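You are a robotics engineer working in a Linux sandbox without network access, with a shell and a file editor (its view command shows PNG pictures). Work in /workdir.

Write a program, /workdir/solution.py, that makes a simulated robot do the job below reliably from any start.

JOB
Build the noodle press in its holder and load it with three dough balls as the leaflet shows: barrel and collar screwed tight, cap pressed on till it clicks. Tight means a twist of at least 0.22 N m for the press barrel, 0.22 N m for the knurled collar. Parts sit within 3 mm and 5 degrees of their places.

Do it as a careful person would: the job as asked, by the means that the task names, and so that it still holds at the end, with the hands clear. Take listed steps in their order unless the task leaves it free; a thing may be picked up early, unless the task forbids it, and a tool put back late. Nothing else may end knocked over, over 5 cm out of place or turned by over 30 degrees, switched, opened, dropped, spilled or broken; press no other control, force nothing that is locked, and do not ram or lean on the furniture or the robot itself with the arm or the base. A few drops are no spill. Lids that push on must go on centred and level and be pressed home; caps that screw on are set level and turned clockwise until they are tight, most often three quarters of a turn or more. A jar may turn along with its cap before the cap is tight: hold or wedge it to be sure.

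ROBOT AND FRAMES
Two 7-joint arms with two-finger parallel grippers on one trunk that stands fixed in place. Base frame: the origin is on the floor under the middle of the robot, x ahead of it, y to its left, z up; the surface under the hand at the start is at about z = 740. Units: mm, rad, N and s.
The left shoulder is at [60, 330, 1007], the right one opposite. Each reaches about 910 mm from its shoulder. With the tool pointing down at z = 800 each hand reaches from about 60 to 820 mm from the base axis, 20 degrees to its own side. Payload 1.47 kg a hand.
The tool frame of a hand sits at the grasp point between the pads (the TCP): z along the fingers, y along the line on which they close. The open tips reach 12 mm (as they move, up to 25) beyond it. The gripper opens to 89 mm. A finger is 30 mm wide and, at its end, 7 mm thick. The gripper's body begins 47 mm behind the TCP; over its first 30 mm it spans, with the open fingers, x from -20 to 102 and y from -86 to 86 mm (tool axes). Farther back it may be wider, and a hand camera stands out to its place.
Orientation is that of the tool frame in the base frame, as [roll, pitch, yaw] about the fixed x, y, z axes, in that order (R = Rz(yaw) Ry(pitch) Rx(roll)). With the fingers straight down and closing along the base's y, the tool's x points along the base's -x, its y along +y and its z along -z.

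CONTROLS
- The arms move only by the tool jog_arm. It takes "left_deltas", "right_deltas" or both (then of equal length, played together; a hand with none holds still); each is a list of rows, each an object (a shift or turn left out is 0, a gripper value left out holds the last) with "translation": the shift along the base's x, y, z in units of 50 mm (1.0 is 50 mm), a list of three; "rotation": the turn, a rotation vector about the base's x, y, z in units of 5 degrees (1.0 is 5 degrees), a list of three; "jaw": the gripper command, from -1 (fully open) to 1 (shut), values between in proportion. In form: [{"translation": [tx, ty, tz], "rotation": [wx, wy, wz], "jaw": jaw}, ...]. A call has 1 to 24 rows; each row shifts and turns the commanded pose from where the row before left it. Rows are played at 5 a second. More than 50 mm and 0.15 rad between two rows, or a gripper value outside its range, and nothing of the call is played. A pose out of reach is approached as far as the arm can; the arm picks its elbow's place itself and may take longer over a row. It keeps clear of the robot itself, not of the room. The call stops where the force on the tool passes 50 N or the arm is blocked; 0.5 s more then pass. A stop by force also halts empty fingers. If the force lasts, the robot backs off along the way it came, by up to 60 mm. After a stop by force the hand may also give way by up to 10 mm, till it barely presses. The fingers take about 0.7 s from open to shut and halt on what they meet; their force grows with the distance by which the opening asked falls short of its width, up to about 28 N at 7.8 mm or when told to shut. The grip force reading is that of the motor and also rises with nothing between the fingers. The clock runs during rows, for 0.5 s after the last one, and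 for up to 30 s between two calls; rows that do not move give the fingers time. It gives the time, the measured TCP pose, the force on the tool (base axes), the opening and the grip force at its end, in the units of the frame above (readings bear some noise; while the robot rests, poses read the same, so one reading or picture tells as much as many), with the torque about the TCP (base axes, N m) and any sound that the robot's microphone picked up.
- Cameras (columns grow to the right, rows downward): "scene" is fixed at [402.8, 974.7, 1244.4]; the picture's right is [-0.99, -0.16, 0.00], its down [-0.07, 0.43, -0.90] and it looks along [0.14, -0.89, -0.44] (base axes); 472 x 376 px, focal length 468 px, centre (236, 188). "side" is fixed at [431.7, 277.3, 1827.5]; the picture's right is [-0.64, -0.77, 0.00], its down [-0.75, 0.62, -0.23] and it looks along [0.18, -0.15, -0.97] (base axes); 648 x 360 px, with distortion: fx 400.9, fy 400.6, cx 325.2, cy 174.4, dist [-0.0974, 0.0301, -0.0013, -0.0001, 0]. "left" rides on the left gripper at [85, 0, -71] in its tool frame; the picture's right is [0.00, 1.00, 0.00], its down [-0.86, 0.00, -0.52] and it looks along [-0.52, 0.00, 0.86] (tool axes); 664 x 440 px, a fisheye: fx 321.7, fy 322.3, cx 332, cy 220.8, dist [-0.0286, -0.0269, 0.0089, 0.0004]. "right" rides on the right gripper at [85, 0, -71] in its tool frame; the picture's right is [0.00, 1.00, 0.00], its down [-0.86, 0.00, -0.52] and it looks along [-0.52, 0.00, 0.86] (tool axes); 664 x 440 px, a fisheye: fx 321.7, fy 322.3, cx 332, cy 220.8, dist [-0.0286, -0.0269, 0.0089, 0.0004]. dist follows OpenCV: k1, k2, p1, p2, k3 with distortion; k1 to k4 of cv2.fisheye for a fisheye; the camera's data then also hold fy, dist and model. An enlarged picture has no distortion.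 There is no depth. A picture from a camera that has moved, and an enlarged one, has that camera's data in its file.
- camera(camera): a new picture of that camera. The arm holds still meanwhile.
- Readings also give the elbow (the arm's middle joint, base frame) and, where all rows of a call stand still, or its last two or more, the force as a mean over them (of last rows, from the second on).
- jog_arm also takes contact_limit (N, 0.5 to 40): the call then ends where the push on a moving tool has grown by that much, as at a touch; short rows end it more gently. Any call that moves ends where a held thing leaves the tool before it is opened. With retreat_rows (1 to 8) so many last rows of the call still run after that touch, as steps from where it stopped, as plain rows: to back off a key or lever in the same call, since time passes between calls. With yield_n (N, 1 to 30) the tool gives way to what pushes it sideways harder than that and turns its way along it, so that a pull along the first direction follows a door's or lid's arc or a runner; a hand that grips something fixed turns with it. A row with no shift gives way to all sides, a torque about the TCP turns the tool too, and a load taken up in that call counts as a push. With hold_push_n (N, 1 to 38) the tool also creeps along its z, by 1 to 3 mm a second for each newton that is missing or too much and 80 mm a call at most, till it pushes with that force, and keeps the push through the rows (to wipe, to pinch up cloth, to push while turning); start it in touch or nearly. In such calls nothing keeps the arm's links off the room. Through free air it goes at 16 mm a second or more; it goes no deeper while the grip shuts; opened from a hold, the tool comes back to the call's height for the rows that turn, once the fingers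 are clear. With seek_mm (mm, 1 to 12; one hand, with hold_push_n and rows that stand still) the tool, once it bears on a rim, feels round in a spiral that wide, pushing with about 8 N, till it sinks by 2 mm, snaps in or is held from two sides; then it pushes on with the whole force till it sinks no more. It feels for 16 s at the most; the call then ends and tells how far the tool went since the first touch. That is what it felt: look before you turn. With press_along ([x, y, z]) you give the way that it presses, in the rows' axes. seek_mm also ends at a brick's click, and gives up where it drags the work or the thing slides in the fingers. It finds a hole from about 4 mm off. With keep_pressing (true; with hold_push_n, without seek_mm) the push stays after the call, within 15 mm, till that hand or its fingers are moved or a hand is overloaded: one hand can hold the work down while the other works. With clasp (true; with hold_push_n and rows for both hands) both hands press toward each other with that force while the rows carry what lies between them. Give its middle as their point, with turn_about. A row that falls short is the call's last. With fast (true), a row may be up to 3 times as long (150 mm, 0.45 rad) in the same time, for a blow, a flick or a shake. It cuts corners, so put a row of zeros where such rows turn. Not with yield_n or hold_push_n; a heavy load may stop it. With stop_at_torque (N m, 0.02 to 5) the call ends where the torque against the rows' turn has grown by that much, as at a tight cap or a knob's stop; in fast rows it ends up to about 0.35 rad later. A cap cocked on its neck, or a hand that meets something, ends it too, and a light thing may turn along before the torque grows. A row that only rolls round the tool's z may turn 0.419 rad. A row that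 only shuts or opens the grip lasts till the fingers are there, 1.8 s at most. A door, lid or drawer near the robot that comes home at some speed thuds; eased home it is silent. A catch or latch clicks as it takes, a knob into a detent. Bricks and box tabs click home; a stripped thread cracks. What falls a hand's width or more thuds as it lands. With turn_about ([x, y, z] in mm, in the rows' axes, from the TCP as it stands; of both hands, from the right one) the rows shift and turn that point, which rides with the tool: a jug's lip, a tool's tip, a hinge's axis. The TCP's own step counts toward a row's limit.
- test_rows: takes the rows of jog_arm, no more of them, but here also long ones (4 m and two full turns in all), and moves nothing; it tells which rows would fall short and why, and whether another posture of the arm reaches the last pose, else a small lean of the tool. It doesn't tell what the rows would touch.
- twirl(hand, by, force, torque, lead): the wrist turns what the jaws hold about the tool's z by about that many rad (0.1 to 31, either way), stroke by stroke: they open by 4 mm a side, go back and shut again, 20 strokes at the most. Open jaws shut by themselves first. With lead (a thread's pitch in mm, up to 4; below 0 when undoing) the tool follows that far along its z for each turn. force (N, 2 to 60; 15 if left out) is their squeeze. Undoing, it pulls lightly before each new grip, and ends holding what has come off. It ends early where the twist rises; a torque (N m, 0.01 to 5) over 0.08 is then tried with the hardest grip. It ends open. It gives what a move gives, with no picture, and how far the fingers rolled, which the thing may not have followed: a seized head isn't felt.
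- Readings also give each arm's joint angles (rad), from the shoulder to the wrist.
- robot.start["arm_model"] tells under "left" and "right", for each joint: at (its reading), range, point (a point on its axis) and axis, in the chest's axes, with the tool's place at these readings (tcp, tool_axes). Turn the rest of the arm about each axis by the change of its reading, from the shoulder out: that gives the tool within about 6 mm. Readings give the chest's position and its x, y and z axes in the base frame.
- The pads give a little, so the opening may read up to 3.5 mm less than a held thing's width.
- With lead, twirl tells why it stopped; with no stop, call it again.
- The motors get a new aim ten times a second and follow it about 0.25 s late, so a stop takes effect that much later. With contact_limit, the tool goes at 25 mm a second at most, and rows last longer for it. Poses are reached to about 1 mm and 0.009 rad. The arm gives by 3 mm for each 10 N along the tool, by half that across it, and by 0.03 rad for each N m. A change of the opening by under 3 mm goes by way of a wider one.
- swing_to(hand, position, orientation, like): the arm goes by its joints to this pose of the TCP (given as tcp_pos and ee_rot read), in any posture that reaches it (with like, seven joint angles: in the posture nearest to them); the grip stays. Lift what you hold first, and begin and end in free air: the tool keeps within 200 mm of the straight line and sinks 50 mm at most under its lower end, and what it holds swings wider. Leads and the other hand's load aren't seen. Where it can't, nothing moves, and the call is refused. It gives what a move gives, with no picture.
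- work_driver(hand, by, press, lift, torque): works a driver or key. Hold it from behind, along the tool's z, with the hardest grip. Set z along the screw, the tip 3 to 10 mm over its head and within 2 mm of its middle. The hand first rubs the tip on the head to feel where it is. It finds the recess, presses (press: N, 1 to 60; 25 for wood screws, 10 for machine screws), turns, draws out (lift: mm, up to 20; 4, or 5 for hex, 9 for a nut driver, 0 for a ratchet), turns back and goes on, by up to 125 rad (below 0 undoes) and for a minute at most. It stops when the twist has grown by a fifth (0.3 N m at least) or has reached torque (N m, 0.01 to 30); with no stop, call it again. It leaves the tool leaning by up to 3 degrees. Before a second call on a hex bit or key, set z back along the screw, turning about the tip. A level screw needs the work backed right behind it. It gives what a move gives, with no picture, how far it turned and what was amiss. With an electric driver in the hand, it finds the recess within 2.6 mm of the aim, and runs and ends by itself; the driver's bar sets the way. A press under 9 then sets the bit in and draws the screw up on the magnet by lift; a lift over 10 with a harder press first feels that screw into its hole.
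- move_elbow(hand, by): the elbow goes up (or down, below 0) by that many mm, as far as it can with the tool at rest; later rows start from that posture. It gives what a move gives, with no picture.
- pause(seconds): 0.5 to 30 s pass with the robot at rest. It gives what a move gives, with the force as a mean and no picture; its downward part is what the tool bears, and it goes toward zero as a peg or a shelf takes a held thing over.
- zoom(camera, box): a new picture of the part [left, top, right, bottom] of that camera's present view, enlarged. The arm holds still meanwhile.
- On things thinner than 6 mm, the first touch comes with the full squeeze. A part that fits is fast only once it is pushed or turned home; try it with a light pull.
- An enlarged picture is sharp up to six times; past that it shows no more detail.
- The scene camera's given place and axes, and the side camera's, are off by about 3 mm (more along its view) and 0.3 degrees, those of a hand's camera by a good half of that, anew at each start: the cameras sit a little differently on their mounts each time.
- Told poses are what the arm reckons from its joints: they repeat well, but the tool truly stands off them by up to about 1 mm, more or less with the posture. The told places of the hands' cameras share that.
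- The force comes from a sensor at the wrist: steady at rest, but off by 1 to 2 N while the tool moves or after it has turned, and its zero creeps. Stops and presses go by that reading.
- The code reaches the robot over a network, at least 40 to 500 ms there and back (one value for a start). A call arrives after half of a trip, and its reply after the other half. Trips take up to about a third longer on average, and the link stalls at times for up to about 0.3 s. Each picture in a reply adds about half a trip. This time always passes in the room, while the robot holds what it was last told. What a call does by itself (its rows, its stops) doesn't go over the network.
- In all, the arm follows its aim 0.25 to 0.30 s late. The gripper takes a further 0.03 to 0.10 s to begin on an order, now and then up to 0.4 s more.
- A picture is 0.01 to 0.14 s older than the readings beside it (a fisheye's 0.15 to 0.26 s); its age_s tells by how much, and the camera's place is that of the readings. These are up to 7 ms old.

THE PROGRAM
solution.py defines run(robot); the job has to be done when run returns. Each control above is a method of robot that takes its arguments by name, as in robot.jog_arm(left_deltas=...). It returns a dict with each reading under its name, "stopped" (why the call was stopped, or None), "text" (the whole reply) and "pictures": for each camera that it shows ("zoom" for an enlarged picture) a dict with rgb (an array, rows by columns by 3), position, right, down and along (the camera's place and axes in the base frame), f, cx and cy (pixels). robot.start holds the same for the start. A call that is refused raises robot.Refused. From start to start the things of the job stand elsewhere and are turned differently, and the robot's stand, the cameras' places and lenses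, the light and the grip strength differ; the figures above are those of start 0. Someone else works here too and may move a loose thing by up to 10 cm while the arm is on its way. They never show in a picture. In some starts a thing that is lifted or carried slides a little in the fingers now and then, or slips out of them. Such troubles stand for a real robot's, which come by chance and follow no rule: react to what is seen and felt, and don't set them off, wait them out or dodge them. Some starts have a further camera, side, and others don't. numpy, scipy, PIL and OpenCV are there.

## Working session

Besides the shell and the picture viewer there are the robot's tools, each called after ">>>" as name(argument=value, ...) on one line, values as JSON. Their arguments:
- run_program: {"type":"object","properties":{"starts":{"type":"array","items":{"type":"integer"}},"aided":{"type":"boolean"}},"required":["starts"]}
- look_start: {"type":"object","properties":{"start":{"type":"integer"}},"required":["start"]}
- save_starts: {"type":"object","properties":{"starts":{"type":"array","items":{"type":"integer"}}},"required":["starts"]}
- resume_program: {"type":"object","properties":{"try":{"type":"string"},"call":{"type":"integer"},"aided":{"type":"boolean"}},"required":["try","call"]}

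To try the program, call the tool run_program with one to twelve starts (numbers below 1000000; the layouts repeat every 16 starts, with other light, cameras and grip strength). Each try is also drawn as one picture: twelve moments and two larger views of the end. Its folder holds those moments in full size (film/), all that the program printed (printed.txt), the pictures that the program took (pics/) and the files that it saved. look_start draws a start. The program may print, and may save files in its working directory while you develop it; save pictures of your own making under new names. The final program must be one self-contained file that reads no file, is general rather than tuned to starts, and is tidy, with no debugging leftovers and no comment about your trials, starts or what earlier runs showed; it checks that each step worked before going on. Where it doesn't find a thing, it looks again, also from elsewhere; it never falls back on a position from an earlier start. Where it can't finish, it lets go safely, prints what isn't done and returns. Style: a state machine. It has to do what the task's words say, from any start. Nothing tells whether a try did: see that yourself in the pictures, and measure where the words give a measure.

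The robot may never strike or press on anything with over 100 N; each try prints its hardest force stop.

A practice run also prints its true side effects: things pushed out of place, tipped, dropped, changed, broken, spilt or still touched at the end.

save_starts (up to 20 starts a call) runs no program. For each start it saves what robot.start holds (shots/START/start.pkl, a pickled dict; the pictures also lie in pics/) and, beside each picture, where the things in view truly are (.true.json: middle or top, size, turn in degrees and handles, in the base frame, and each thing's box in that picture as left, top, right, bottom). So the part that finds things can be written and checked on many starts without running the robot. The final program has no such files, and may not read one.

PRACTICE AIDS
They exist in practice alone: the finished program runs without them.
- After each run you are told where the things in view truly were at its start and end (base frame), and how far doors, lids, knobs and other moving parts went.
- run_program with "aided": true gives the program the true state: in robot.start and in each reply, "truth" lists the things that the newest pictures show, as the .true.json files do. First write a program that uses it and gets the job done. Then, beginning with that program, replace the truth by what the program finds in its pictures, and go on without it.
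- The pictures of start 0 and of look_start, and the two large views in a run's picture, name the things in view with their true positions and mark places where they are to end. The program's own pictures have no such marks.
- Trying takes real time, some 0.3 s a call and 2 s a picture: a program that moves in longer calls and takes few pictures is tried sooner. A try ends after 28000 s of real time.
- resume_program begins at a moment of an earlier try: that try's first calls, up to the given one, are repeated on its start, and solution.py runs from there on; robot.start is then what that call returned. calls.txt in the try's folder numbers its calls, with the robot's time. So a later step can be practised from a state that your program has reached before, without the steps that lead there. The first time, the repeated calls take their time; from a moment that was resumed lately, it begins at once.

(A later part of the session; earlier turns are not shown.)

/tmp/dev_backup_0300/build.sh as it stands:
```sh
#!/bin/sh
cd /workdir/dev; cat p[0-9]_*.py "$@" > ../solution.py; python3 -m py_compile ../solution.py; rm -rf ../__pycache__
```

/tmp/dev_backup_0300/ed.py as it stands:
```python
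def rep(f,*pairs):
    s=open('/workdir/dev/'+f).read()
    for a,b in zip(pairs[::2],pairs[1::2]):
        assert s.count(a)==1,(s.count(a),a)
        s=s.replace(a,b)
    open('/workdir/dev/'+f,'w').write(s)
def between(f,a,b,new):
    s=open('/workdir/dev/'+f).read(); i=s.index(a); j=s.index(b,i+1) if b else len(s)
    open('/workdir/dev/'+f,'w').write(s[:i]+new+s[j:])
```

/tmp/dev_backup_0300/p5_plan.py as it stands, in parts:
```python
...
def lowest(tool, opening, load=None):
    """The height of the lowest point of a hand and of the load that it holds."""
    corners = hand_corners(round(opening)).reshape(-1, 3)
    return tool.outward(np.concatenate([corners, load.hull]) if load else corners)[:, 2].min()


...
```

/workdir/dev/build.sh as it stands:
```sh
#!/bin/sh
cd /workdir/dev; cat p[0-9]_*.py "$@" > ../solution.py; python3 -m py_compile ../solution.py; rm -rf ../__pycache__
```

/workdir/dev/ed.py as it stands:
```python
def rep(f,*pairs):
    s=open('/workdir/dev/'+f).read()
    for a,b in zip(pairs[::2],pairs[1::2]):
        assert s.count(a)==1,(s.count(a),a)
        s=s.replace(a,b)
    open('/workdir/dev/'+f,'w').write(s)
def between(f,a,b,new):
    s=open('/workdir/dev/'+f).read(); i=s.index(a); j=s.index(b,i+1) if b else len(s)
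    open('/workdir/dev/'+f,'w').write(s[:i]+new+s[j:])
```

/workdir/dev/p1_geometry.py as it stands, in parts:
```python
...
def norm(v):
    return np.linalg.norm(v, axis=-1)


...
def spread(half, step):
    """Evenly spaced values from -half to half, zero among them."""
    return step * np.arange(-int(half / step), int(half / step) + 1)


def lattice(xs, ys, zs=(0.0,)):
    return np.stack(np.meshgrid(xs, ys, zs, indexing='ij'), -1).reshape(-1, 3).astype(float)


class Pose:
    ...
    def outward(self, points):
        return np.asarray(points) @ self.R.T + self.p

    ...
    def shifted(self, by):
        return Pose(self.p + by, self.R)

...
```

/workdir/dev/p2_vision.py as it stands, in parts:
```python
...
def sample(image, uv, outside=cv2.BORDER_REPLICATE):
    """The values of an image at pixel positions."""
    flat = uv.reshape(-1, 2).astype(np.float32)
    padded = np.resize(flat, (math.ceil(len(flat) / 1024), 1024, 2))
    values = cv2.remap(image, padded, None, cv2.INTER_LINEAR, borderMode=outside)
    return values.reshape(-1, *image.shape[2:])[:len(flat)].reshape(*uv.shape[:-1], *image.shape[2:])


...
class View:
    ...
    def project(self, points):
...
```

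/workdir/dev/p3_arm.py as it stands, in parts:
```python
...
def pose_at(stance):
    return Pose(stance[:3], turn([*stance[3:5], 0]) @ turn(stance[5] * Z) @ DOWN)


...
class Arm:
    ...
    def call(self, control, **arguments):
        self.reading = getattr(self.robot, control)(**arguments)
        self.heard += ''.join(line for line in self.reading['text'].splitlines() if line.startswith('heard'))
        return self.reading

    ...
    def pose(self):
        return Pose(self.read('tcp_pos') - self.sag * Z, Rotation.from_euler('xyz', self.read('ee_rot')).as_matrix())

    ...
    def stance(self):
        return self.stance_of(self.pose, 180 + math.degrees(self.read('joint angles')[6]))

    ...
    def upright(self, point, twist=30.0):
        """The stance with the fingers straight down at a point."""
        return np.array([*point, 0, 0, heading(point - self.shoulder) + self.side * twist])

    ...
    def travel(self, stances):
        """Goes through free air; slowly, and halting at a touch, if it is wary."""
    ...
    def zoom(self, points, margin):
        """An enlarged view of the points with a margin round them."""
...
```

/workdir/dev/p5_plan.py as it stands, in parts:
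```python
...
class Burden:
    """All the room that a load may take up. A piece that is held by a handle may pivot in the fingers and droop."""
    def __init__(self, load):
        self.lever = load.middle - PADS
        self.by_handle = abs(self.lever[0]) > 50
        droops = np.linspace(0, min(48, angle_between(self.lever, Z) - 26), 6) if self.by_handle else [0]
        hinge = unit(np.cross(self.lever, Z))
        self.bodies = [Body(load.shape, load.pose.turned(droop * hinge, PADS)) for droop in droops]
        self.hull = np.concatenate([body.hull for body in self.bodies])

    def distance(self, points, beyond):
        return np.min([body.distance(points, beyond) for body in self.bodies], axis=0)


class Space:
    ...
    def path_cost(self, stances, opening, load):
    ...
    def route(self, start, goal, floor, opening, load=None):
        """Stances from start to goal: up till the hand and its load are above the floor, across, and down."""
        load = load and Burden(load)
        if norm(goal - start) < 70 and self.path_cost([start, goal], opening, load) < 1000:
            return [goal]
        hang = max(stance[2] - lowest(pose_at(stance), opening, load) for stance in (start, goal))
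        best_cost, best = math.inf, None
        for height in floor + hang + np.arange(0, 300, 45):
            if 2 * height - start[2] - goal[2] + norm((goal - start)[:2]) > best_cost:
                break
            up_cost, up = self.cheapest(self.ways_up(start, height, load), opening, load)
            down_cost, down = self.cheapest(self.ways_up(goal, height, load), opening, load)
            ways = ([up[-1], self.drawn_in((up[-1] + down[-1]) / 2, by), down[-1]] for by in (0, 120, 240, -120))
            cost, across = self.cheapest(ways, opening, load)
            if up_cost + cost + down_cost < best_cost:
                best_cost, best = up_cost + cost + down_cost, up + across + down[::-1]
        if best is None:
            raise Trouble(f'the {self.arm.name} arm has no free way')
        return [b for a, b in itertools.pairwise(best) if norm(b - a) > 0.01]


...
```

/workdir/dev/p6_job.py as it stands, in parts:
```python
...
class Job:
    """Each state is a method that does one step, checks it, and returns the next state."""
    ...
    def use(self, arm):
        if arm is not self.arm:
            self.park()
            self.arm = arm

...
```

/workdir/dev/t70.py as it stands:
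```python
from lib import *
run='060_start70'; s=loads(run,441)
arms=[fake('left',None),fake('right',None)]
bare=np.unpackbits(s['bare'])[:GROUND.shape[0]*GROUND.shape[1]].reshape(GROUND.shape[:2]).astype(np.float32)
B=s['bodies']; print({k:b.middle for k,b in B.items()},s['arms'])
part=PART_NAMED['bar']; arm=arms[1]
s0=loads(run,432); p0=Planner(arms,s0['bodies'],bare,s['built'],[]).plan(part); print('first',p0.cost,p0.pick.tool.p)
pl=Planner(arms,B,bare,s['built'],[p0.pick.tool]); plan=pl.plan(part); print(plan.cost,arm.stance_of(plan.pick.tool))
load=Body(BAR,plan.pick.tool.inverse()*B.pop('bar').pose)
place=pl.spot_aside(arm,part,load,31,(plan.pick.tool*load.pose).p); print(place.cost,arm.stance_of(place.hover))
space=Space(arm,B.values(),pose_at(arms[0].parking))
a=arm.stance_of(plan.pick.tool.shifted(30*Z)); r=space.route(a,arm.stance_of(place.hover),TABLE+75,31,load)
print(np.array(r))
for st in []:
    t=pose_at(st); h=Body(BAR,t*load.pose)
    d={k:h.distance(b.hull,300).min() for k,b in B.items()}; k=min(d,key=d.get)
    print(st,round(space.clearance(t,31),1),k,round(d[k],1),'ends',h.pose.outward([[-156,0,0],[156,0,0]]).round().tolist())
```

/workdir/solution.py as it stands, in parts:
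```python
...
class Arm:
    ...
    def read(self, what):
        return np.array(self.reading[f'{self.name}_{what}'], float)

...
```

```bash
cd /workdir/dev; python3 - <<'E'
from ed import *
rep('p5_plan.py',
'''        self.hull = np.concatenate([body.hull for body in self.bodies])

    def distance''','''
    def distance''',
'''        load = load and Burden(load)
        if norm(goal - start) < 70 and self.path_cost([start, goal], opening, load) < 1000:
            return [goal]
        hang = max(stance[2] - lowest(pose_at(stance), opening, load) for stance in (start, goal))
''','''        hang = max(stance[2] - lowest(pose_at(stance), opening, load) for stance in (start, goal))
        load = load and Burden(load)
        if norm(goal - start) < 70 and self.path_cost([start, goal], opening, load) < 1000:
            return [goal]
''','np.arange(0, 300, 45)','np.arange(0, 400, 45)')
E
python3 t70.py | tail -6; timeout 570 python3 t71.py 4 | grep z
```

```text
0.1803852162168362 [449.7  -97.37 800.31  30.    -0.09 -90.17]
[[ 748.81 -204.68  912.74   29.66   -4.48  -98.6 ]
 [ 699.61 -213.63 1115.31   29.66   -4.48  -98.6 ]
 [ 574.66 -155.5  1115.31   29.83   -2.29  -94.39]
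 [ 449.7   -97.37 1115.31   30.     -0.09  -90.17]
 [ 449.7   -97.37  800.31   30.     -0.09  -90.17]]
0 yoke ['z843 n24 gap29 1s', 'z843 n22 gap30 1s', '-', 'z888 n30 gap30 2s']
0 bar ['-', '-', 'z1070 n79 gap30 9s', '-']
1 yoke ['z886 n35 gap22 2s', '-', '-', '-']
3 yoke ['-', 'z841 n18 gap35 1s', 'z841 n20 gap41 1s', '-']
4 yoke ['-', '-', '-', 'z843 n22 gap36 1s']
4 bar ['z983 n48 gap29 3s', '-', 'z1115 n68 gap26 6s', '-']
5 yoke ['-', '-', 'z841 n22 gap36 1s', '-']
6 yoke ['z843 n24 gap30 1s', 'z843 n22 gap30 1s', '-', 'z841 n31 gap30 1s']
6 bar ['z1070 n59 gap29 7s', 'z1070 n62 gap30 7s', 'z1111 n66 gap30 8s', 'z844 n30 gap17 2s']
8 yoke ['z843 n24 gap32 1s', '-', 'z841 n19 gap32 1s', '-']
8 bar ['z1072 n56 gap25 7s', '-', 'z1068 n51 gap29 6s', 'z1069 n66 gap25 9s']
9 yoke ['z846 n23 gap28 1s', 'z843 n22 gap52 1s', 'z888 n28 gap17 1s', 'z845 n22 gap34 1s']
9 bar ['z1071 n74 gap30 8s', '-', 'z1069 n71 gap29 8s', '-']
14 yoke ['z843 n27 gap27 1s', '-', '-', '-']
14 bar ['z1029 n59 gap15 6s', 'z1161 n83 gap11 8s', 'z980 n49 gap30 2s', 'z1026 n58 gap30 4s']
15 bar ['z841 n49 gap30 5s', '-', 'z1201 n88 gap23 10s', 'z1201 n86 gap21 10s']
```

```bash
cd /workdir/dev; ./build.sh dbg.py
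```

```text
(no output)
```

>>> run_program(starts=[70,86,88,89,78,79], aided=true)

```text
start 70: the program ran to its end; ended at 1368 s after 615 calls; force stops 0; side effects: none; picture: runs/063_start70/film.png
truly, at the start (base frame, mm): six-sided die ring middle [536.0, 211.0, 757.0], turned 171.0 degrees; seven-hole die middle [454.0, 367.0, 747.0], turned 46.0 degrees; rubber seal middle [625.0, 366.0, 742.0], turned 89.0 degrees; dark handle yoke middle [787.0, 358.0, 749.0], turned -92.0 degrees; stiff dough ball middle [708.0, 277.0, 754.0], turned 23.0 degrees; stiff dough ball middle [680.0, -244.0, 754.0], turned 137.0 degrees; stiff dough ball middle [522.0, -6.0, 754.0], turned -61.0 degrees; plunger peg middle [685.0, -157.0, 792.0], turned 61.0 degrees; pale plunger bar middle [792.0, -32.0, 748.0], turned 80.0 degrees; press barrel middle [628.0, 282.0, 803.0], turned -75.0 degrees; knurled collar middle [436.0, -104.0, 747.0], turned 156.0 degrees; plunger cap middle [673.0, -50.0, 750.0], turned 7.0 degrees
truly, at the end (base frame, mm): six-sided die ring middle [645.0, 120.0, 771.0], turned -151.0 degrees; seven-hole die middle [645.0, 120.0, 789.0], turned 87.0 degrees; rubber seal middle [646.0, 120.0, 776.0], turned 60.0 degrees; dark handle yoke middle [645.0, 120.0, 880.0], turned 90.0 degrees; stiff dough ball middle [646.0, 116.0, 810.0], turned 82.0 degrees; stiff dough ball middle [645.0, 125.0, 836.0], turned -42.0 degrees; stiff dough ball middle [646.0, 116.0, 862.0], turned 77.0 degrees; plunger peg middle [645.0, 122.0, 928.0], turned 62.0 degrees; pale plunger bar middle [645.0, 124.0, 959.0], turned -90.0 degrees; press barrel middle [645.0, 120.0, 842.0], turned -100.0 degrees; knurled collar middle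 [645.0, 120.0, 896.0], turned 145.0 degrees; plunger cap middle [645.0, 125.0, 978.0], turned 97.0 degrees
die ring: the left arm stopped on its way: stopped in row 7 (left hand): the held thing left the tool; the commanded pose is now the measured one
seal: the left arm stopped on its way: stopped in row 11 (left hand): the held thing left the tool; the commanded pose is now the measured one
The press is built and loaded.

start 86: the program ran to its end; ended at 1157 s after 490 calls; force stops 0; side effects: none; picture: runs/063_start86/film.png
truly, at the start (base frame, mm): six-sided die ring middle [536.0, 211.0, 757.0], turned 171.0 degrees; seven-hole die middle [454.0, 367.0, 747.0], turned 46.0 degrees; rubber seal middle [625.0, 366.0, 742.0], turned 89.0 degrees; dark handle yoke middle [787.0, 358.0, 749.0], turned -92.0 degrees; stiff dough ball middle [708.0, 277.0, 754.0], turned 23.0 degrees; stiff dough ball middle [680.0, -244.0, 754.0], turned 137.0 degrees; stiff dough ball middle [522.0, -6.0, 754.0], turned -61.0 degrees; plunger peg middle [685.0, -157.0, 792.0], turned 61.0 degrees; pale plunger bar middle [792.0, -32.0, 748.0], turned 80.0 degrees; press barrel middle [628.0, 282.0, 803.0], turned -75.0 degrees; knurled collar middle [436.0, -104.0, 747.0], turned 156.0 degrees; plunger cap middle [673.0, -50.0, 750.0], turned 7.0 degrees
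truly, at the end (base frame, mm): six-sided die ring middle [645.0, 120.0, 771.0], turned -149.0 degrees; seven-hole die middle [645.0, 120.0, 789.0], turned 91.0 degrees; rubber seal middle [646.0, 120.0, 776.0], turned 58.0 degrees; dark handle yoke middle [646.0, 120.0, 880.0], turned -91.0 degrees; stiff dough ball middle [649.0, 117.0, 810.0], turned 175.0 degrees; stiff dough ball middle [641.0, 122.0, 836.0], turned 20.0 degrees; stiff dough ball middle [649.0, 118.0, 862.0], turned 172.0 degrees; plunger peg middle [644.0, 122.0, 928.0], turned 62.0 degrees; pale plunger bar middle [642.0, 123.0, 959.0], turned -90.0 degrees; press barrel middle [645.0, 120.0, 842.0], turned -130.0 degrees; knurled collar middle [645.0, 120.0, 896.0], turned 112.0 degrees; plunger cap middle [642.0, 123.0, 978.0], turned -37.0 degrees
seal: the fingers met something on the way down
The press is built and loaded.

start 88: the program ran to its end; ended at 998 s after 436 calls; force stops 0; side effects: none; picture: runs/063_start88/film.png
truly, at the start (base frame, mm): six-sided die ring middle [550.0, 242.0, 757.0], turned 115.0 degrees; seven-hole die middle [451.0, 365.0, 747.0], turned -150.0 degrees; rubber seal middle [604.0, 449.0, 742.0], turned 67.0 degrees; dark handle yoke middle [782.0, 373.0, 749.0], turned -93.0 degrees; stiff dough ball middle [679.0, -53.0, 754.0], turned 143.0 degrees; stiff dough ball middle [413.0, 99.0, 754.0], turned -177.0 degrees; stiff dough ball middle [528.0, 146.0, 754.0], turned -103.0 degrees; plunger peg middle [671.0, 39.0, 792.0], turned 179.0 degrees; pale plunger bar middle [782.0, -8.0, 748.0], turned -90.0 degrees; press barrel middle [684.0, 340.0, 803.0], turned -108.0 degrees; knurled collar middle [447.0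, 192.0, 747.0], turned -75.0 degrees; plunger cap middle [687.0, -130.0, 750.0], turned 108.0 degrees
truly, at the end (base frame, mm): six-sided die ring middle [645.0, 170.0, 771.0], turned 92.0 degrees; seven-hole die middle [645.0, 170.0, 789.0], turned -149.0 degrees; rubber seal middle [645.0, 170.0, 776.0], turned 127.0 degrees; dark handle yoke middle [645.0, 169.0, 880.0], turned -89.0 degrees; stiff dough ball middle [641.0, 167.0, 810.0], turned 119.0 degrees; stiff dough ball middle [640.0, 169.0, 862.0], turned -12.0 degrees; stiff dough ball middle [649.0, 172.0, 836.0], turned -139.0 degrees; plunger peg middle [647.0, 170.0, 928.0], turned 164.0 degrees; pale plunger bar middle [650.0, 171.0, 959.0], turned -89.0 degrees; press barrel middle [645.0, 170.0, 842.0], turned -131.0 degrees; knurled collar middle [645.0, 170.0, 896.0], turned -26.0 degrees; plunger cap middle [650.0, 170.0, 978.0], turned 63.0 degrees
The press is built and loaded.

start 89: the program ran to its end; ended at 1267 s after 584 calls; force stops 0; side effects: none; picture: runs/063_start89/film.png
truly, at the start (base frame, mm): six-sided die ring middle [558.0, 246.0, 757.0], turned -140.0 degrees; seven-hole die middle [617.0, 506.0, 747.0], turned -76.0 degrees; rubber seal middle [699.0, 430.0, 748.0], turned 75.0 degrees; dark handle yoke middle [837.0, 358.0, 749.0], turned -85.0 degrees; stiff dough ball middle [664.0, -10.0, 754.0], turned 119.0 degrees; stiff dough ball middle [583.0, 74.0, 754.0], turned 136.0 degrees; stiff dough ball middle [520.0, -121.0, 754.0], turned -27.0 degrees; plunger peg middle [563.0, -57.0, 792.0], turned -132.0 degrees; pale plunger bar middle [821.0, -82.0, 748.0], turned 79.0 degrees; press barrel middle [688.0, 306.0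, 803.0], turned 75.0 degrees; knurled collar middle [489.0, 35.0, 747.0], turned -162.0 degrees; plunger cap middle [453.0, -195.0, 750.0], turned -141.0 degrees
truly, at the end (base frame, mm): six-sided die ring middle [695.0, 120.0, 771.0], turned -149.0 degrees; seven-hole die middle [695.0, 120.0, 789.0], turned -151.0 degrees; rubber seal middle [695.0, 120.0, 776.0], turned 93.0 degrees; dark handle yoke middle [695.0, 119.0, 880.0], turned -89.0 degrees; stiff dough ball middle [692.0, 124.0, 810.0], turned 166.0 degrees; stiff dough ball middle [691.0, 123.0, 862.0], turned -167.0 degrees; stiff dough ball middle [699.0, 117.0, 836.0], turned -133.0 degrees; plunger peg middle [696.0, 118.0, 928.0], turned -87.0 degrees; pale plunger bar middle [697.0, 118.0, 959.0], turned 90.0 degrees; press barrel middle [695.0, 120.0, 842.0], turned 35.0 degrees; knurled collar middle [695.0, 120.0, 896.0], turned 139.0 degrees; plunger cap middle [698.0, 116.0, 978.0], turned -31.0 degrees
die: the left arm stopped on its way: stopped in row 9 (left hand): the held thing left the tool; the commanded pose is now the measured one
yoke: the fingers met something on the way down
collar: the left arm stopped on its way: stopped in row 15 (left hand): the held thing left the tool; the commanded pose is now the measured one
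cap: the left arm stopped on its way: stopped in row 10 (left hand): the held thing left the tool; the commanded pose is now the measured one
The press is built and loaded.

start 78: the program ran to its end; ended at 967 s after 433 calls; force stops 0; side effects: none; picture: runs/063_start78/film.png
truly, at the start (base frame, mm): six-sided die ring middle [374.0, 114.0, 757.0], turned 1.0 degrees; seven-hole die middle [614.0, 147.0, 747.0], turned 28.0 degrees; rubber seal middle [597.0, 282.0, 742.0], turned 80.0 degrees; dark handle yoke middle [772.0, 180.0, 749.0], turned -95.0 degrees; stiff dough ball middle [719.0, -116.0, 754.0], turned -10.0 degrees; stiff dough ball middle [442.0, -268.0, 754.0], turned -22.0 degrees; stiff dough ball middle [527.0, 14.0, 754.0], turned 31.0 degrees; plunger peg middle [664.0, -251.0, 792.0], turned 61.0 degrees; pale plunger bar middle [818.0, -193.0, 748.0], turned 92.0 degrees; press barrel middle [507.0, 225.0, 803.0], turned -70.0 degrees; knurled collar middle [463.0, -102.0, 747.0], turned -150.0 degrees; plunger cap middle [599.0, -377.0, 750.0], turned -167.0 degrees
truly, at the end (base frame, mm): six-sided die ring middle [645.0, -30.0, 771.0], turned 30.0 degrees; seven-hole die middle [646.0, -30.0, 789.0], turned 89.0 degrees; rubber seal middle [646.0, -30.0, 776.0], turned 112.0 degrees; dark handle yoke middle [645.0, -30.0, 880.0], turned 87.0 degrees; stiff dough ball middle [646.0, -35.0, 836.0], turned 26.0 degrees; stiff dough ball middle [645.0, -26.0, 862.0], turned -33.0 degrees; stiff dough ball middle [645.0, -26.0, 810.0], turned 46.0 degrees; plunger peg middle [645.0, -32.0, 928.0], turned 47.0 degrees; pale plunger bar middle [645.0, -34.0, 959.0], turned 90.0 degrees; press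 barrel middle [645.0, -30.0, 842.0], turned -125.0 degrees; knurled collar middle [645.0, -30.0, 896.0], turned -162.0 degrees; plunger cap middle [646.0, -35.0, 977.0], turned -61.0 degrees
The press is built and loaded.

start 79: the program ran to its end; ended at 1095 s after 453 calls; force stops 0; side effects: none; picture: runs/063_start79/film.png
truly, at the start (base frame, mm): six-sided die ring middle [454.0, 160.0, 757.0], turned -7.0 degrees; seven-hole die middle [529.0, 388.0, 747.0], turned 154.0 degrees; rubber seal middle [533.0, 264.0, 742.0], turned 77.0 degrees; dark handle yoke middle [737.0, 193.0, 749.0], turned -90.0 degrees; stiff dough ball middle [498.0, 41.0, 754.0], turned 180.0 degrees; stiff dough ball middle [625.0, -200.0, 754.0], turned 153.0 degrees; stiff dough ball middle [594.0, -147.0, 754.0], turned 11.0 degrees; plunger peg middle [462.0, -134.0, 792.0], turned -19.0 degrees; pale plunger bar middle [743.0, -148.0, 748.0], turned -91.0 degrees; press barrel middle [571.0, 174.0, 803.0], turned -132.0 degrees; knurled collar middle [410.0, 1.0, 747.0], turned 2.0 degrees; plunger cap middle [654.0, -252.0, 750.0], turned 30.0 degrees
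truly, at the end (base frame, mm): six-sided die ring middle [595.0, 20.0, 771.0], turned -29.0 degrees; seven-hole die middle [595.0, 19.0, 789.0], turned 90.0 degrees; rubber seal middle [595.0, 19.0, 776.0], turned -104.0 degrees; dark handle yoke middle [595.0, 19.0, 880.0], turned -90.0 degrees; stiff dough ball middle [600.0, 21.0, 836.0], turned 112.0 degrees; stiff dough ball middle [591.0, 19.0, 862.0], turned -163.0 degrees; stiff dough ball middle [591.0, 20.0, 810.0], turned -68.0 degrees; plunger peg middle [597.0, 21.0, 928.0], turned 11.0 degrees; pale plunger bar middle [598.0, 22.0, 959.0], turned -90.0 degrees; press barrel middle [595.0, 20.0, 842.0], turned 173.0 degrees; knurled collar middle [595.0, 20.0, 896.0], turned -24.0 degrees; plunger cap middle [600.0, 22.0, 978.0], turned 135.0 degrees; purple lined steaming tray middle [580.0, -495.0, 765.0], turned -96.0 degrees
yoke: the left arm stopped on its way: stopped in row 11 (left hand): the held thing left the tool; the commanded pose is now the measured one
bar: it has slid in the fingers
The press is built and loaded.
```

View /workdir/pics/leaf.png

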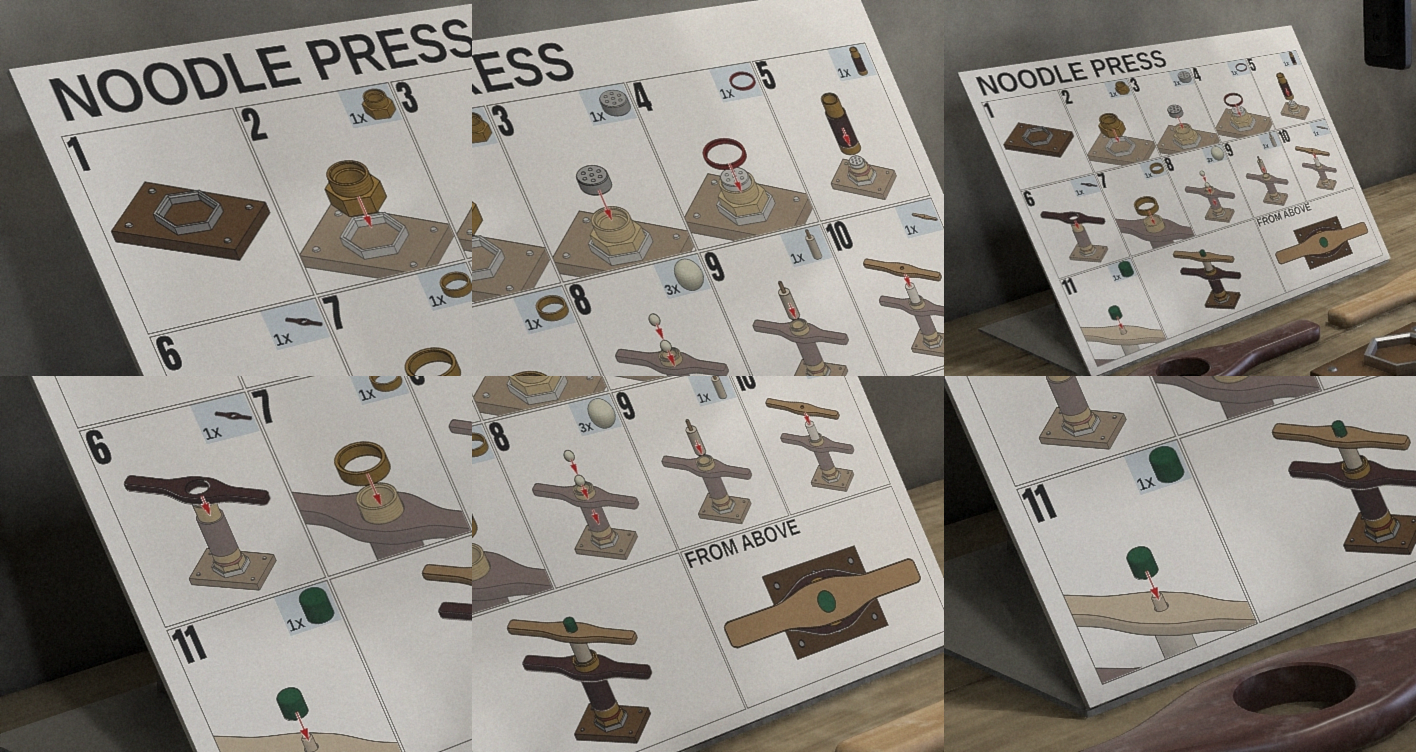

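```bash
cd /workdir; cp solution.py dev/dbg_063.py; ls -d runs/02[3-6]_*; for r in runs/024_* runs/025_*; do echo $r; head -c 1500 $r/printed.txt; sed -n '/^def run(robot)/,$p' $r/solution.py | grep -v _RESUME= | tail -45 | cut -c1-220; [ -f $r/out.txt ] && grep -v '#' $r/out.txt | cut -c1-200 | head -30; done
```

```text
runs/023_start10
runs/023_start11
runs/023_start8
runs/023_start9
runs/024_start10
runs/025_start10
runs/026_start12
runs/026_start13
runs/026_start14
runs/026_start15
runs/024_start10
first t 0 cap off [0.1 5.2] tilt 4.6 [([594.0, 26.0, 977.0], 4)]
F [-0.7  0.6  2.5] [  0.5  -4.4 216.4]
after t 1016 cap off [-3.0  2.5] tilt 4.7 [([591.0, 23.0, 978.0], 3)]
after t 1038 cap off [-3.0  2.4] tilt 4.6 [([591.0, 23.0, 978.0], 3)]
after t 1060 cap off [-3.0  2.4] tilt 4.8 [([591.0, 23.0, 978.0], 3)]
after t 1081 cap off [-3.0  2.4] tilt 4.6 [([591.0, 23.0, 978.0], 3)]
    f=getattr(Job,name)
    def g(self):
        P(f'[{_calls[0]} t={self.robot.t:.0f} cpu={time.process_time():.0f}] {name} {self.part.name}')
        if name=='choose' or name=='recover':
            pickle.dump(dict(bodies={k:(_NAME[id(b.shape)],b.pose.p,b.pose.R) for k,b in self.bodies.items()},bare=np.packbits(self.planner.bare>.5),built=self.built,part=PARTS.index(self.part),arm=self.arm.name,arms=[(a
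        try: return f(self)
        except Trouble as e: P('  TROUBLE',e); raise
        finally:
            p=self.plan
            if name=='approach' and p and p.arm: P(f'     plan {p.arm.name} cost {p.cost:.1f} grasp {p.grasp.cost:.1f} lean {180-p.grasp.tool.tilt:.0f} twist {p.arm.twist(p.arm.stance_of(p.pick.tool)):.0f} open {p.pick.o
            if name=='calibrate': P('     lens',[a.lens_error for a in self.arms])
            if name=='carry' and self.load: P('     load',self.load.pose.p,'w',self.arm.opening,'twist %.0f'%self.arm.twist(self.arm.stance))
    setattr(Job,name,g)
_states=list(Job.__dict__); _states=[n for n in _states[_states.index('start'):] if not n.startswith('_')]
for _n in _states: _state(_n)
def run(robot):
    r=_Robot(robot)
    if robot.start.get('t',1)>0: r.start=robot.pause(seconds=0.5)
    j=Job(r)
    if robot.start.get('t',1)>0:
        s=pickle.loads(_RESUME)
        j.bodies={k:Body(globals()[n],Pose(p,R)) for k,(n,p,R) in s['bodies'].items()}; j.ground[1]=2; j.ground[0]=2*np.unpackbits(s['bare'])[:j.ground[0].size].reshape(j.ground[0].shape)
        j.built=s['built']; j.surveyed=True; j.part=PARTS[s['part']]; j.arm=j.arms[s['arm']=='right']
        for a,(w,e) in zip(j.arms,s['arms']): a.wood,a.lens_error=w,e
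        j.start=getattr(j,s['state'])
    try: j.run()
    except Exception: P(traceback.format_exc()); print(traceback.format_exc()[-600:])

def _finish(self):
    arm=self.arm; self.part=PARTS[-1]; axis=self.bodies['barrel'].pose.p
    def cap(tag):
        seat=Pose((*axis[:2],967)); view=arm.zoom(seat.outward(CAP.hull),14)
        s=fit_level(view,CAP,seat,8,[]); s=refine(view,CAP,s.pose,(9,9,.3,5,5,.01))
        print(tag,'t %.0f'%self.robot.t,'cap off',(s.pose.outward(CAP.middle)-axis)[:2],'tilt %.1f'%s.pose.tilt,[(t['centre'],t['tilt']) for t in _truth[0] if 'cap' in t['name']]); return s.pose
    pose=cap('first'); above=arm.pose
    lean=unit((pose.p-axis)*(1,1,0))
    for over in (5,):
        tool=Pose(pose.p+27*Z,pose_at(arm.stance*(1,1,1,0,0,1)).R)
        arm.open_to(42); arm.creep(tool.shifted(30*Z)); arm.creep(tool,4,2); arm.open_to(24)
        arm.creep(Pose((*(axis-over*lean)[:2],tool.p[2]),turn(swing(Z,90*Z-over*lean))@tool.R),8,1)
        print('F',arm.read('contact_force'),arm.pose.p-axis)
        arm.open_to(44); arm.creep(tool.shifted(30*Z)); arm.creep(above)
        for i in range(4):
            pose=cap('after'); arm.call('pause',seconds=20)
Job.finish=_finish
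[2 t=0 cpu=1] choose bar
     13 pause {'seconds': 20} [269.9, -449.7, 1059.6] F [0.3, -0.7, -1.0] w 65.6
     15 pause {'seconds': 20} [269.9, -449.7, 1059.6] F [0.5, -0.6, -1.0] w 65.6
     17 pause {'seconds': 20} [269.9, -449.7, 1059.6] F [0.6, -0.5, -1.1] w 65.6
     19 pause {'seconds': 20} [269.9, -449.7, 1059.6] F [0.8, -0.5, -1.3] w 65.6
runs/025_start10
axis [594.6  20.4 779.0] closing [-0.9 -0.5  0.0]
first cap off [-0.2  5.3] [([594.0, 23.0], 4), ([594.0, 26.0], 4)]
F [1.0 1.6 1.5] [  0.2  -3.7 214.8]
held cap off [-0.8 -2.8] [([594.0, 19.0], 2), ([593.0, 17.0], 2)]
F [0.0 2.3 2.6] [ -0.9   0.6 214.8]
held cap off [-0.9  0.4] [([594.0, 20.0], 2), ([592.0, 21.0], 2)]
after (5, -1) cap off [-0.4  5.3] [([594.0, 22.0], 4), ([593.0, 25.0], 4)]
F [0.6 0.7 2.6] [  0.5  -6.3 215.7]
held cap off [ 0.0 -4.8] [([595.0, 18.0], 3), ([594.0, 15.0], 3)]
F [0.0 1.8 2.7] [ -0.0   1.6 215.4]
held cap off [0.0 1.6] [([594.0, 21.0], 2), ([593.0, 22.0], 2)]
after (7, -2) cap off [0.1 5.0] [([594.0, 22.0], 3), ([594.0, 25.0], 3)]
F [0.5 0.9 0.6] [ -0.1   1.9 215.1]
held cap off [0.0 1.6] [([594.0, 21.0], 2), ([594.0, 22.0], 2)]
after (-1,) cap off [-1.0  4.5] [([594.0, 22.0], 3), ([593.0, 25.0], 3)]
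F [1.2 1.2 0.4] [ -0.4  -3.9 215.0]
held cap off [-0.7 -2.8] [([594.0, 19.0], 2), ([593.0, 17.0], 2)]
F [0.4 1.4 1.0] [ -0.0  -0.3 214.8]
held cap off [-0.2 -0.2] [([594.0, 20.0], 1), ([594.0, 20.0], 1)]
after (5, 0) cap off [0.1 5.6] [([594.0, 22.0], 4), ([594.0, 26.0], 4)]
        P(f'[{_calls[0]} t={self.robot.t:.0f} cpu={time.process_time():.0f}] {name} {self.part.name}')
        if name=='choose' or name=='recover':
            pickle.dump(dict(bodies={k:(_NAME[id(b.shape)],b.pose.p,b.pose.R) for k,b in self.bodies.items()},bare=np.packbits(self.planner.bare>.5),built=self.built,part=PARTS.index(self.part),arm=self.arm.name,arms=[(a
        try: return f(self)
        except Trouble as e: P('  TROUBLE',e); raise
        finally:
            p=self.plan
            if name=='approach' and p and p.arm: P(f'     plan {p.arm.name} cost {p.cost:.1f} grasp {p.grasp.cost:.1f} lean {180-p.grasp.tool.tilt:.0f} twist {p.arm.twist(p.arm.stance_of(p.pick.tool)):.0f} open {p.pick.o
            if name=='calibrate': P('     lens',[a.lens_error for a in self.arms])
            if name=='carry' and self.load: P('     load',self.load.pose.p,'w',self.arm.opening,'twist %.0f'%self.arm.twist(self.arm.stance))
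    setattr(Job,name,g)
_states=list(Job.__dict__); _states=[n for n in _states[_states.index('start'):] if not n.startswith('_')]
for _n in _states: _state(_n)
def run(robot):
    r=_Robot(robot)
    if robot.start.get('t',1)>0: r.start=robot.pause(seconds=0.5)
    j=Job(r)
    if robot.start.get('t',1)>0:
        s=pickle.loads(_RESUME)
        j.bodies={k:Body(globals()[n],Pose(p,R)) for k,(n,p,R) in s['bodies'].items()}; j.ground[1]=2; j.ground[0]=2*np.unpackbits(s['bare'])[:j.ground[0].size].reshape(j.ground[0].shape)
        j.built=s['built']; j.surveyed=True; j.part=PARTS[s['part']]; j.arm=j.arms[s['arm']=='right']
        for a,(w,e) in zip(j.arms,s['arms']): a.wood,a.lens_error=w,e
        j.start=getattr(j,s['state'])
    try: j.run()
    except Exception: P(traceback.format_exc()); print(traceback.format_exc()[-600:])

def _finish(self):
    arm=self.arm; self.part=PARTS[-1]; axis=self.bodies['barrel'].pose.p
    print('axis',axis,'closing',arm.pose.R[:,1])
    def cap(tag):
        seat=Pose((*axis[:2],967)); view=arm.zoom(seat.outward(CAP.hull),40)
        s=fit_level(view,CAP,seat,8,[]); s=refine(view,CAP,s.pose,(9,9,.3,5,5,.01))
        print(tag,'cap off',(s.pose.outward(CAP.middle)-axis)[:2],[(t['centre'][:2],t['tilt']) for t in _truth[0] if 'cap' in t['name'] or 'peg' in t['name']]); return s.pose
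    pose=cap('first'); 
    lean=unit((pose.p-axis)*(1,1,0))
    st=arm.stance; st[5]+=wrap(heading(lean)-heading(arm.pose.R[:,1]),180); arm.travel([st]); above=arm.pose
    for overs in ((5,-1),(7,-2),(-1,),(5,0)):
        tool=Pose(pose.p+27*Z,pose_at(arm.stance*(1,1,1,0,0,1)).R)
        arm.open_to(42); arm.creep(tool.shifted(30*Z)); arm.creep(tool,4,2); arm.open_to(0)
        for over in overs:
            arm.creep(Pose((*(axis-over*lean)[:2],tool.p[2]),turn(swing(Z,90*Z-(over+1)*lean))@tool.R),8,1)
            print('F',arm.read('contact_force'),arm.pose.p-axis); cap('held')
        arm.open_to(44); arm.creep(tool.shifted(30*Z)); arm.creep(above)
        pose=cap('after %s'%(overs,))
Job.finish=_finish
[2 t=0 cpu=0] choose bar
```

```bash
cd /workdir/dev; cat > x14.py <<'E'

def _cal(self):
    L=self.bodies['leaflet'].pose.shifted(6*X); arm=self.arms[0]; self.use(arm)
    for name,(u,v,h) in dict(s8=(0,125,48),s9=(82,125,48),s10=(164,125,48),fin=(-42,45,48),top=(123,45,60)).items():
        c=L.outward([u,v,0]); st=arm.upright(np.array([c[0]-130,c[1],max(c[2]+40,900)]),25); st[4]=-35
        arm.travel([st]); arm.call('pause',seconds=1)
        g=lattice(u+spread(h,.1),v-spread(h,.1)); n=int(len(g)**.5); pts=L.outward(g)
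        view=arm.zoom(pts[::997],0)
        cv2.imwrite(f'L_{name}.png',sample(view.rgb,view.project(pts).reshape(n,n,2)).transpose(1,0,2)[...,::-1])
Job.calibrate=_cal
E
./build.sh dbg.py x14.py
```

```text
(no output)
```

>>> run_program(starts=[71], aided=true)

```text
start 71: the program ran to its end; ended at 41 s after 27 calls; force stops 0; side effects: none; picture: runs/064_start71/film.png
truly, at the start (base frame, mm): six-sided die ring middle [360.0, 261.0, 757.0], turned -122.0 degrees; seven-hole die middle [538.0, 302.0, 747.0], turned -98.0 degrees; rubber seal middle [588.0, 402.0, 749.0], turned 90.0 degrees; dark handle yoke middle [723.0, 233.0, 749.0], turned 88.0 degrees; stiff dough ball middle [441.0, -72.0, 754.0], turned 90.0 degrees; stiff dough ball middle [384.0, -212.0, 754.0], turned -37.0 degrees; stiff dough ball middle [526.0, 148.0, 754.0], turned -40.0 degrees; plunger peg middle [592.0, -210.0, 792.0], turned 120.0 degrees; pale plunger bar middle [688.0, -104.0, 748.0], turned -93.0 degrees; press barrel middle [626.0, 286.0, 803.0], turned -118.0 degrees; knurled collar middle [595.0, -60.0, 747.0], turned -111.0 degrees; plunger cap middle [464.0, 195.0, 750.0], turned -164.0 degrees
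truly, at the end (base frame, mm): six-sided die ring middle [360.0, 261.0, 757.0], turned -122.0 degrees; seven-hole die middle [538.0, 302.0, 747.0], turned -98.0 degrees; rubber seal middle [588.0, 402.0, 749.0], turned 90.0 degrees; dark handle yoke middle [723.0, 233.0, 749.0], turned 88.0 degrees; stiff dough ball middle [441.0, -72.0, 754.0], turned 90.0 degrees; stiff dough ball middle [384.0, -212.0, 754.0], turned -37.0 degrees; stiff dough ball middle [526.0, 148.0, 754.0], turned -40.0 degrees; plunger peg middle [592.0, -210.0, 792.0], turned 120.0 degrees; pale plunger bar middle [688.0, -104.0, 748.0], turned -93.0 degrees; press barrel middle [626.0, 286.0, 803.0], turned -118.0 degrees; knurled collar middle [595.0, -60.0, 747.0], turned -111.0 degrees; plunger cap middle [464.0, 195.0, 750.0], turned -164.0 degrees; press leaflet middle [911.0, 167.0, 873.0], turned -90.0 degrees; white noodle nest middle [745.0, -316.0, 749.0], turned -150.0 degrees; purple lined steaming tray middle [580.0, -395.0, 765.0], turned -96.0 degrees
```

```bash
cd /workdir/runs/064_start71; ls L_*; python3 -c "
import cv2,numpy as np
a=[cv2.resize(cv2.imread(f'L_{n}.png'),(760,760),interpolation=cv2.INTER_AREA) for n in('s8','fin','s9','top')]
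cv2.imwrite('/workdir/pics/m1.png',np.vstack([np.hstack(a[:2]),np.hstack(a[2:])]))"
```

```text
L_fin.png
L_s10.png
L_s8.png
L_s9.png
L_top.png
```

View /workdir/pics/m1.png

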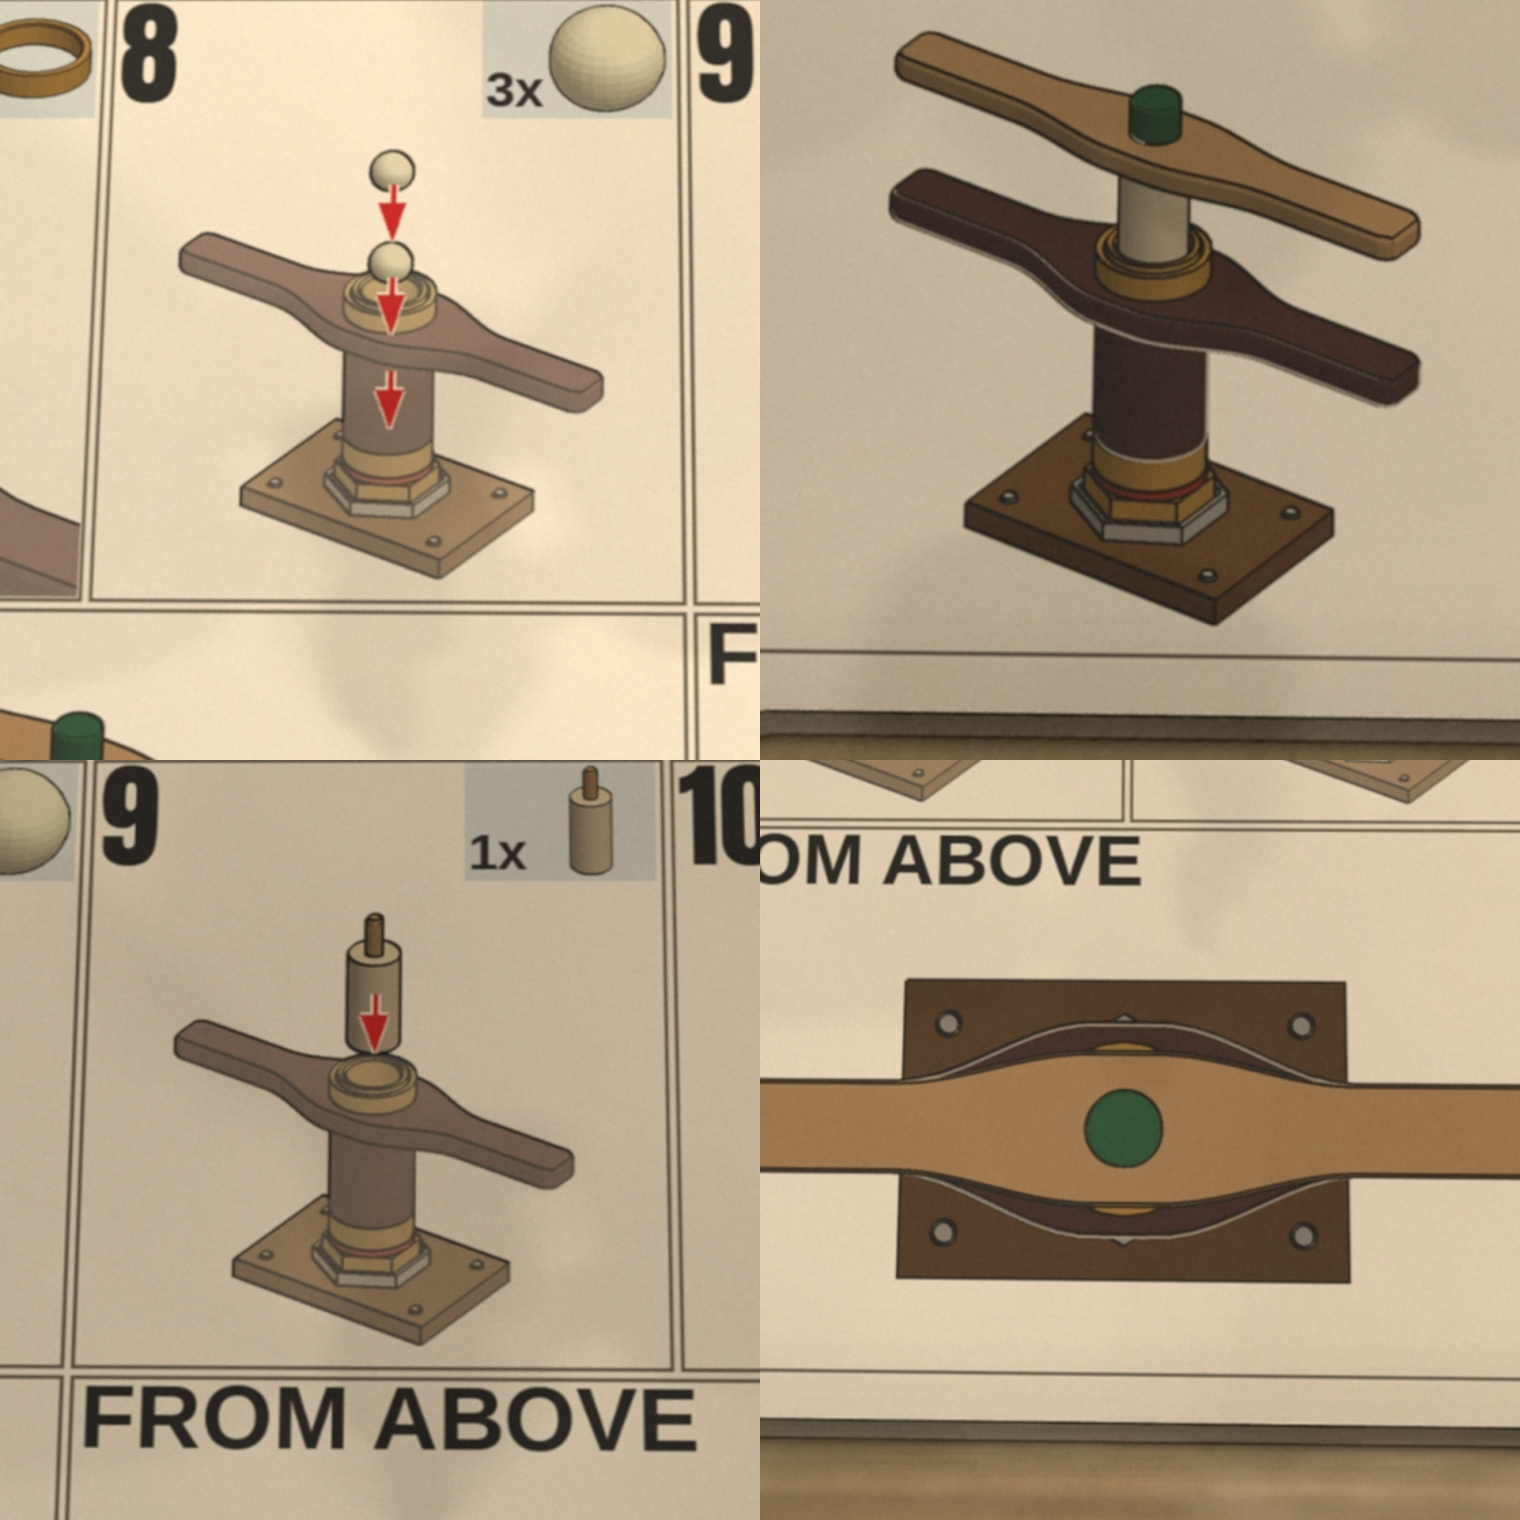

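```bash
cd /workdir/dev; cat build.sh; ./build.sh; wc ../solution.py; awk 'length>120' ../solution.py | head; python -c "import ast;ast.parse(open('/workdir/solution.py').read())"; python -m pyflakes ../solution.py 2>&1 | head; grep -n -i "truth\|debug\|open(\|imwrite\|start [0-9]" ../solution.py | head -20
```

```text
#!/bin/sh
cd /workdir/dev; cat p[0-9]_*.py "$@" > ../solution.py; python3 -m py_compile ../solution.py; rm -rf ../__pycache__
 1984 11240 94920 ../solution.py
python3.13: No module named pyflakes
```

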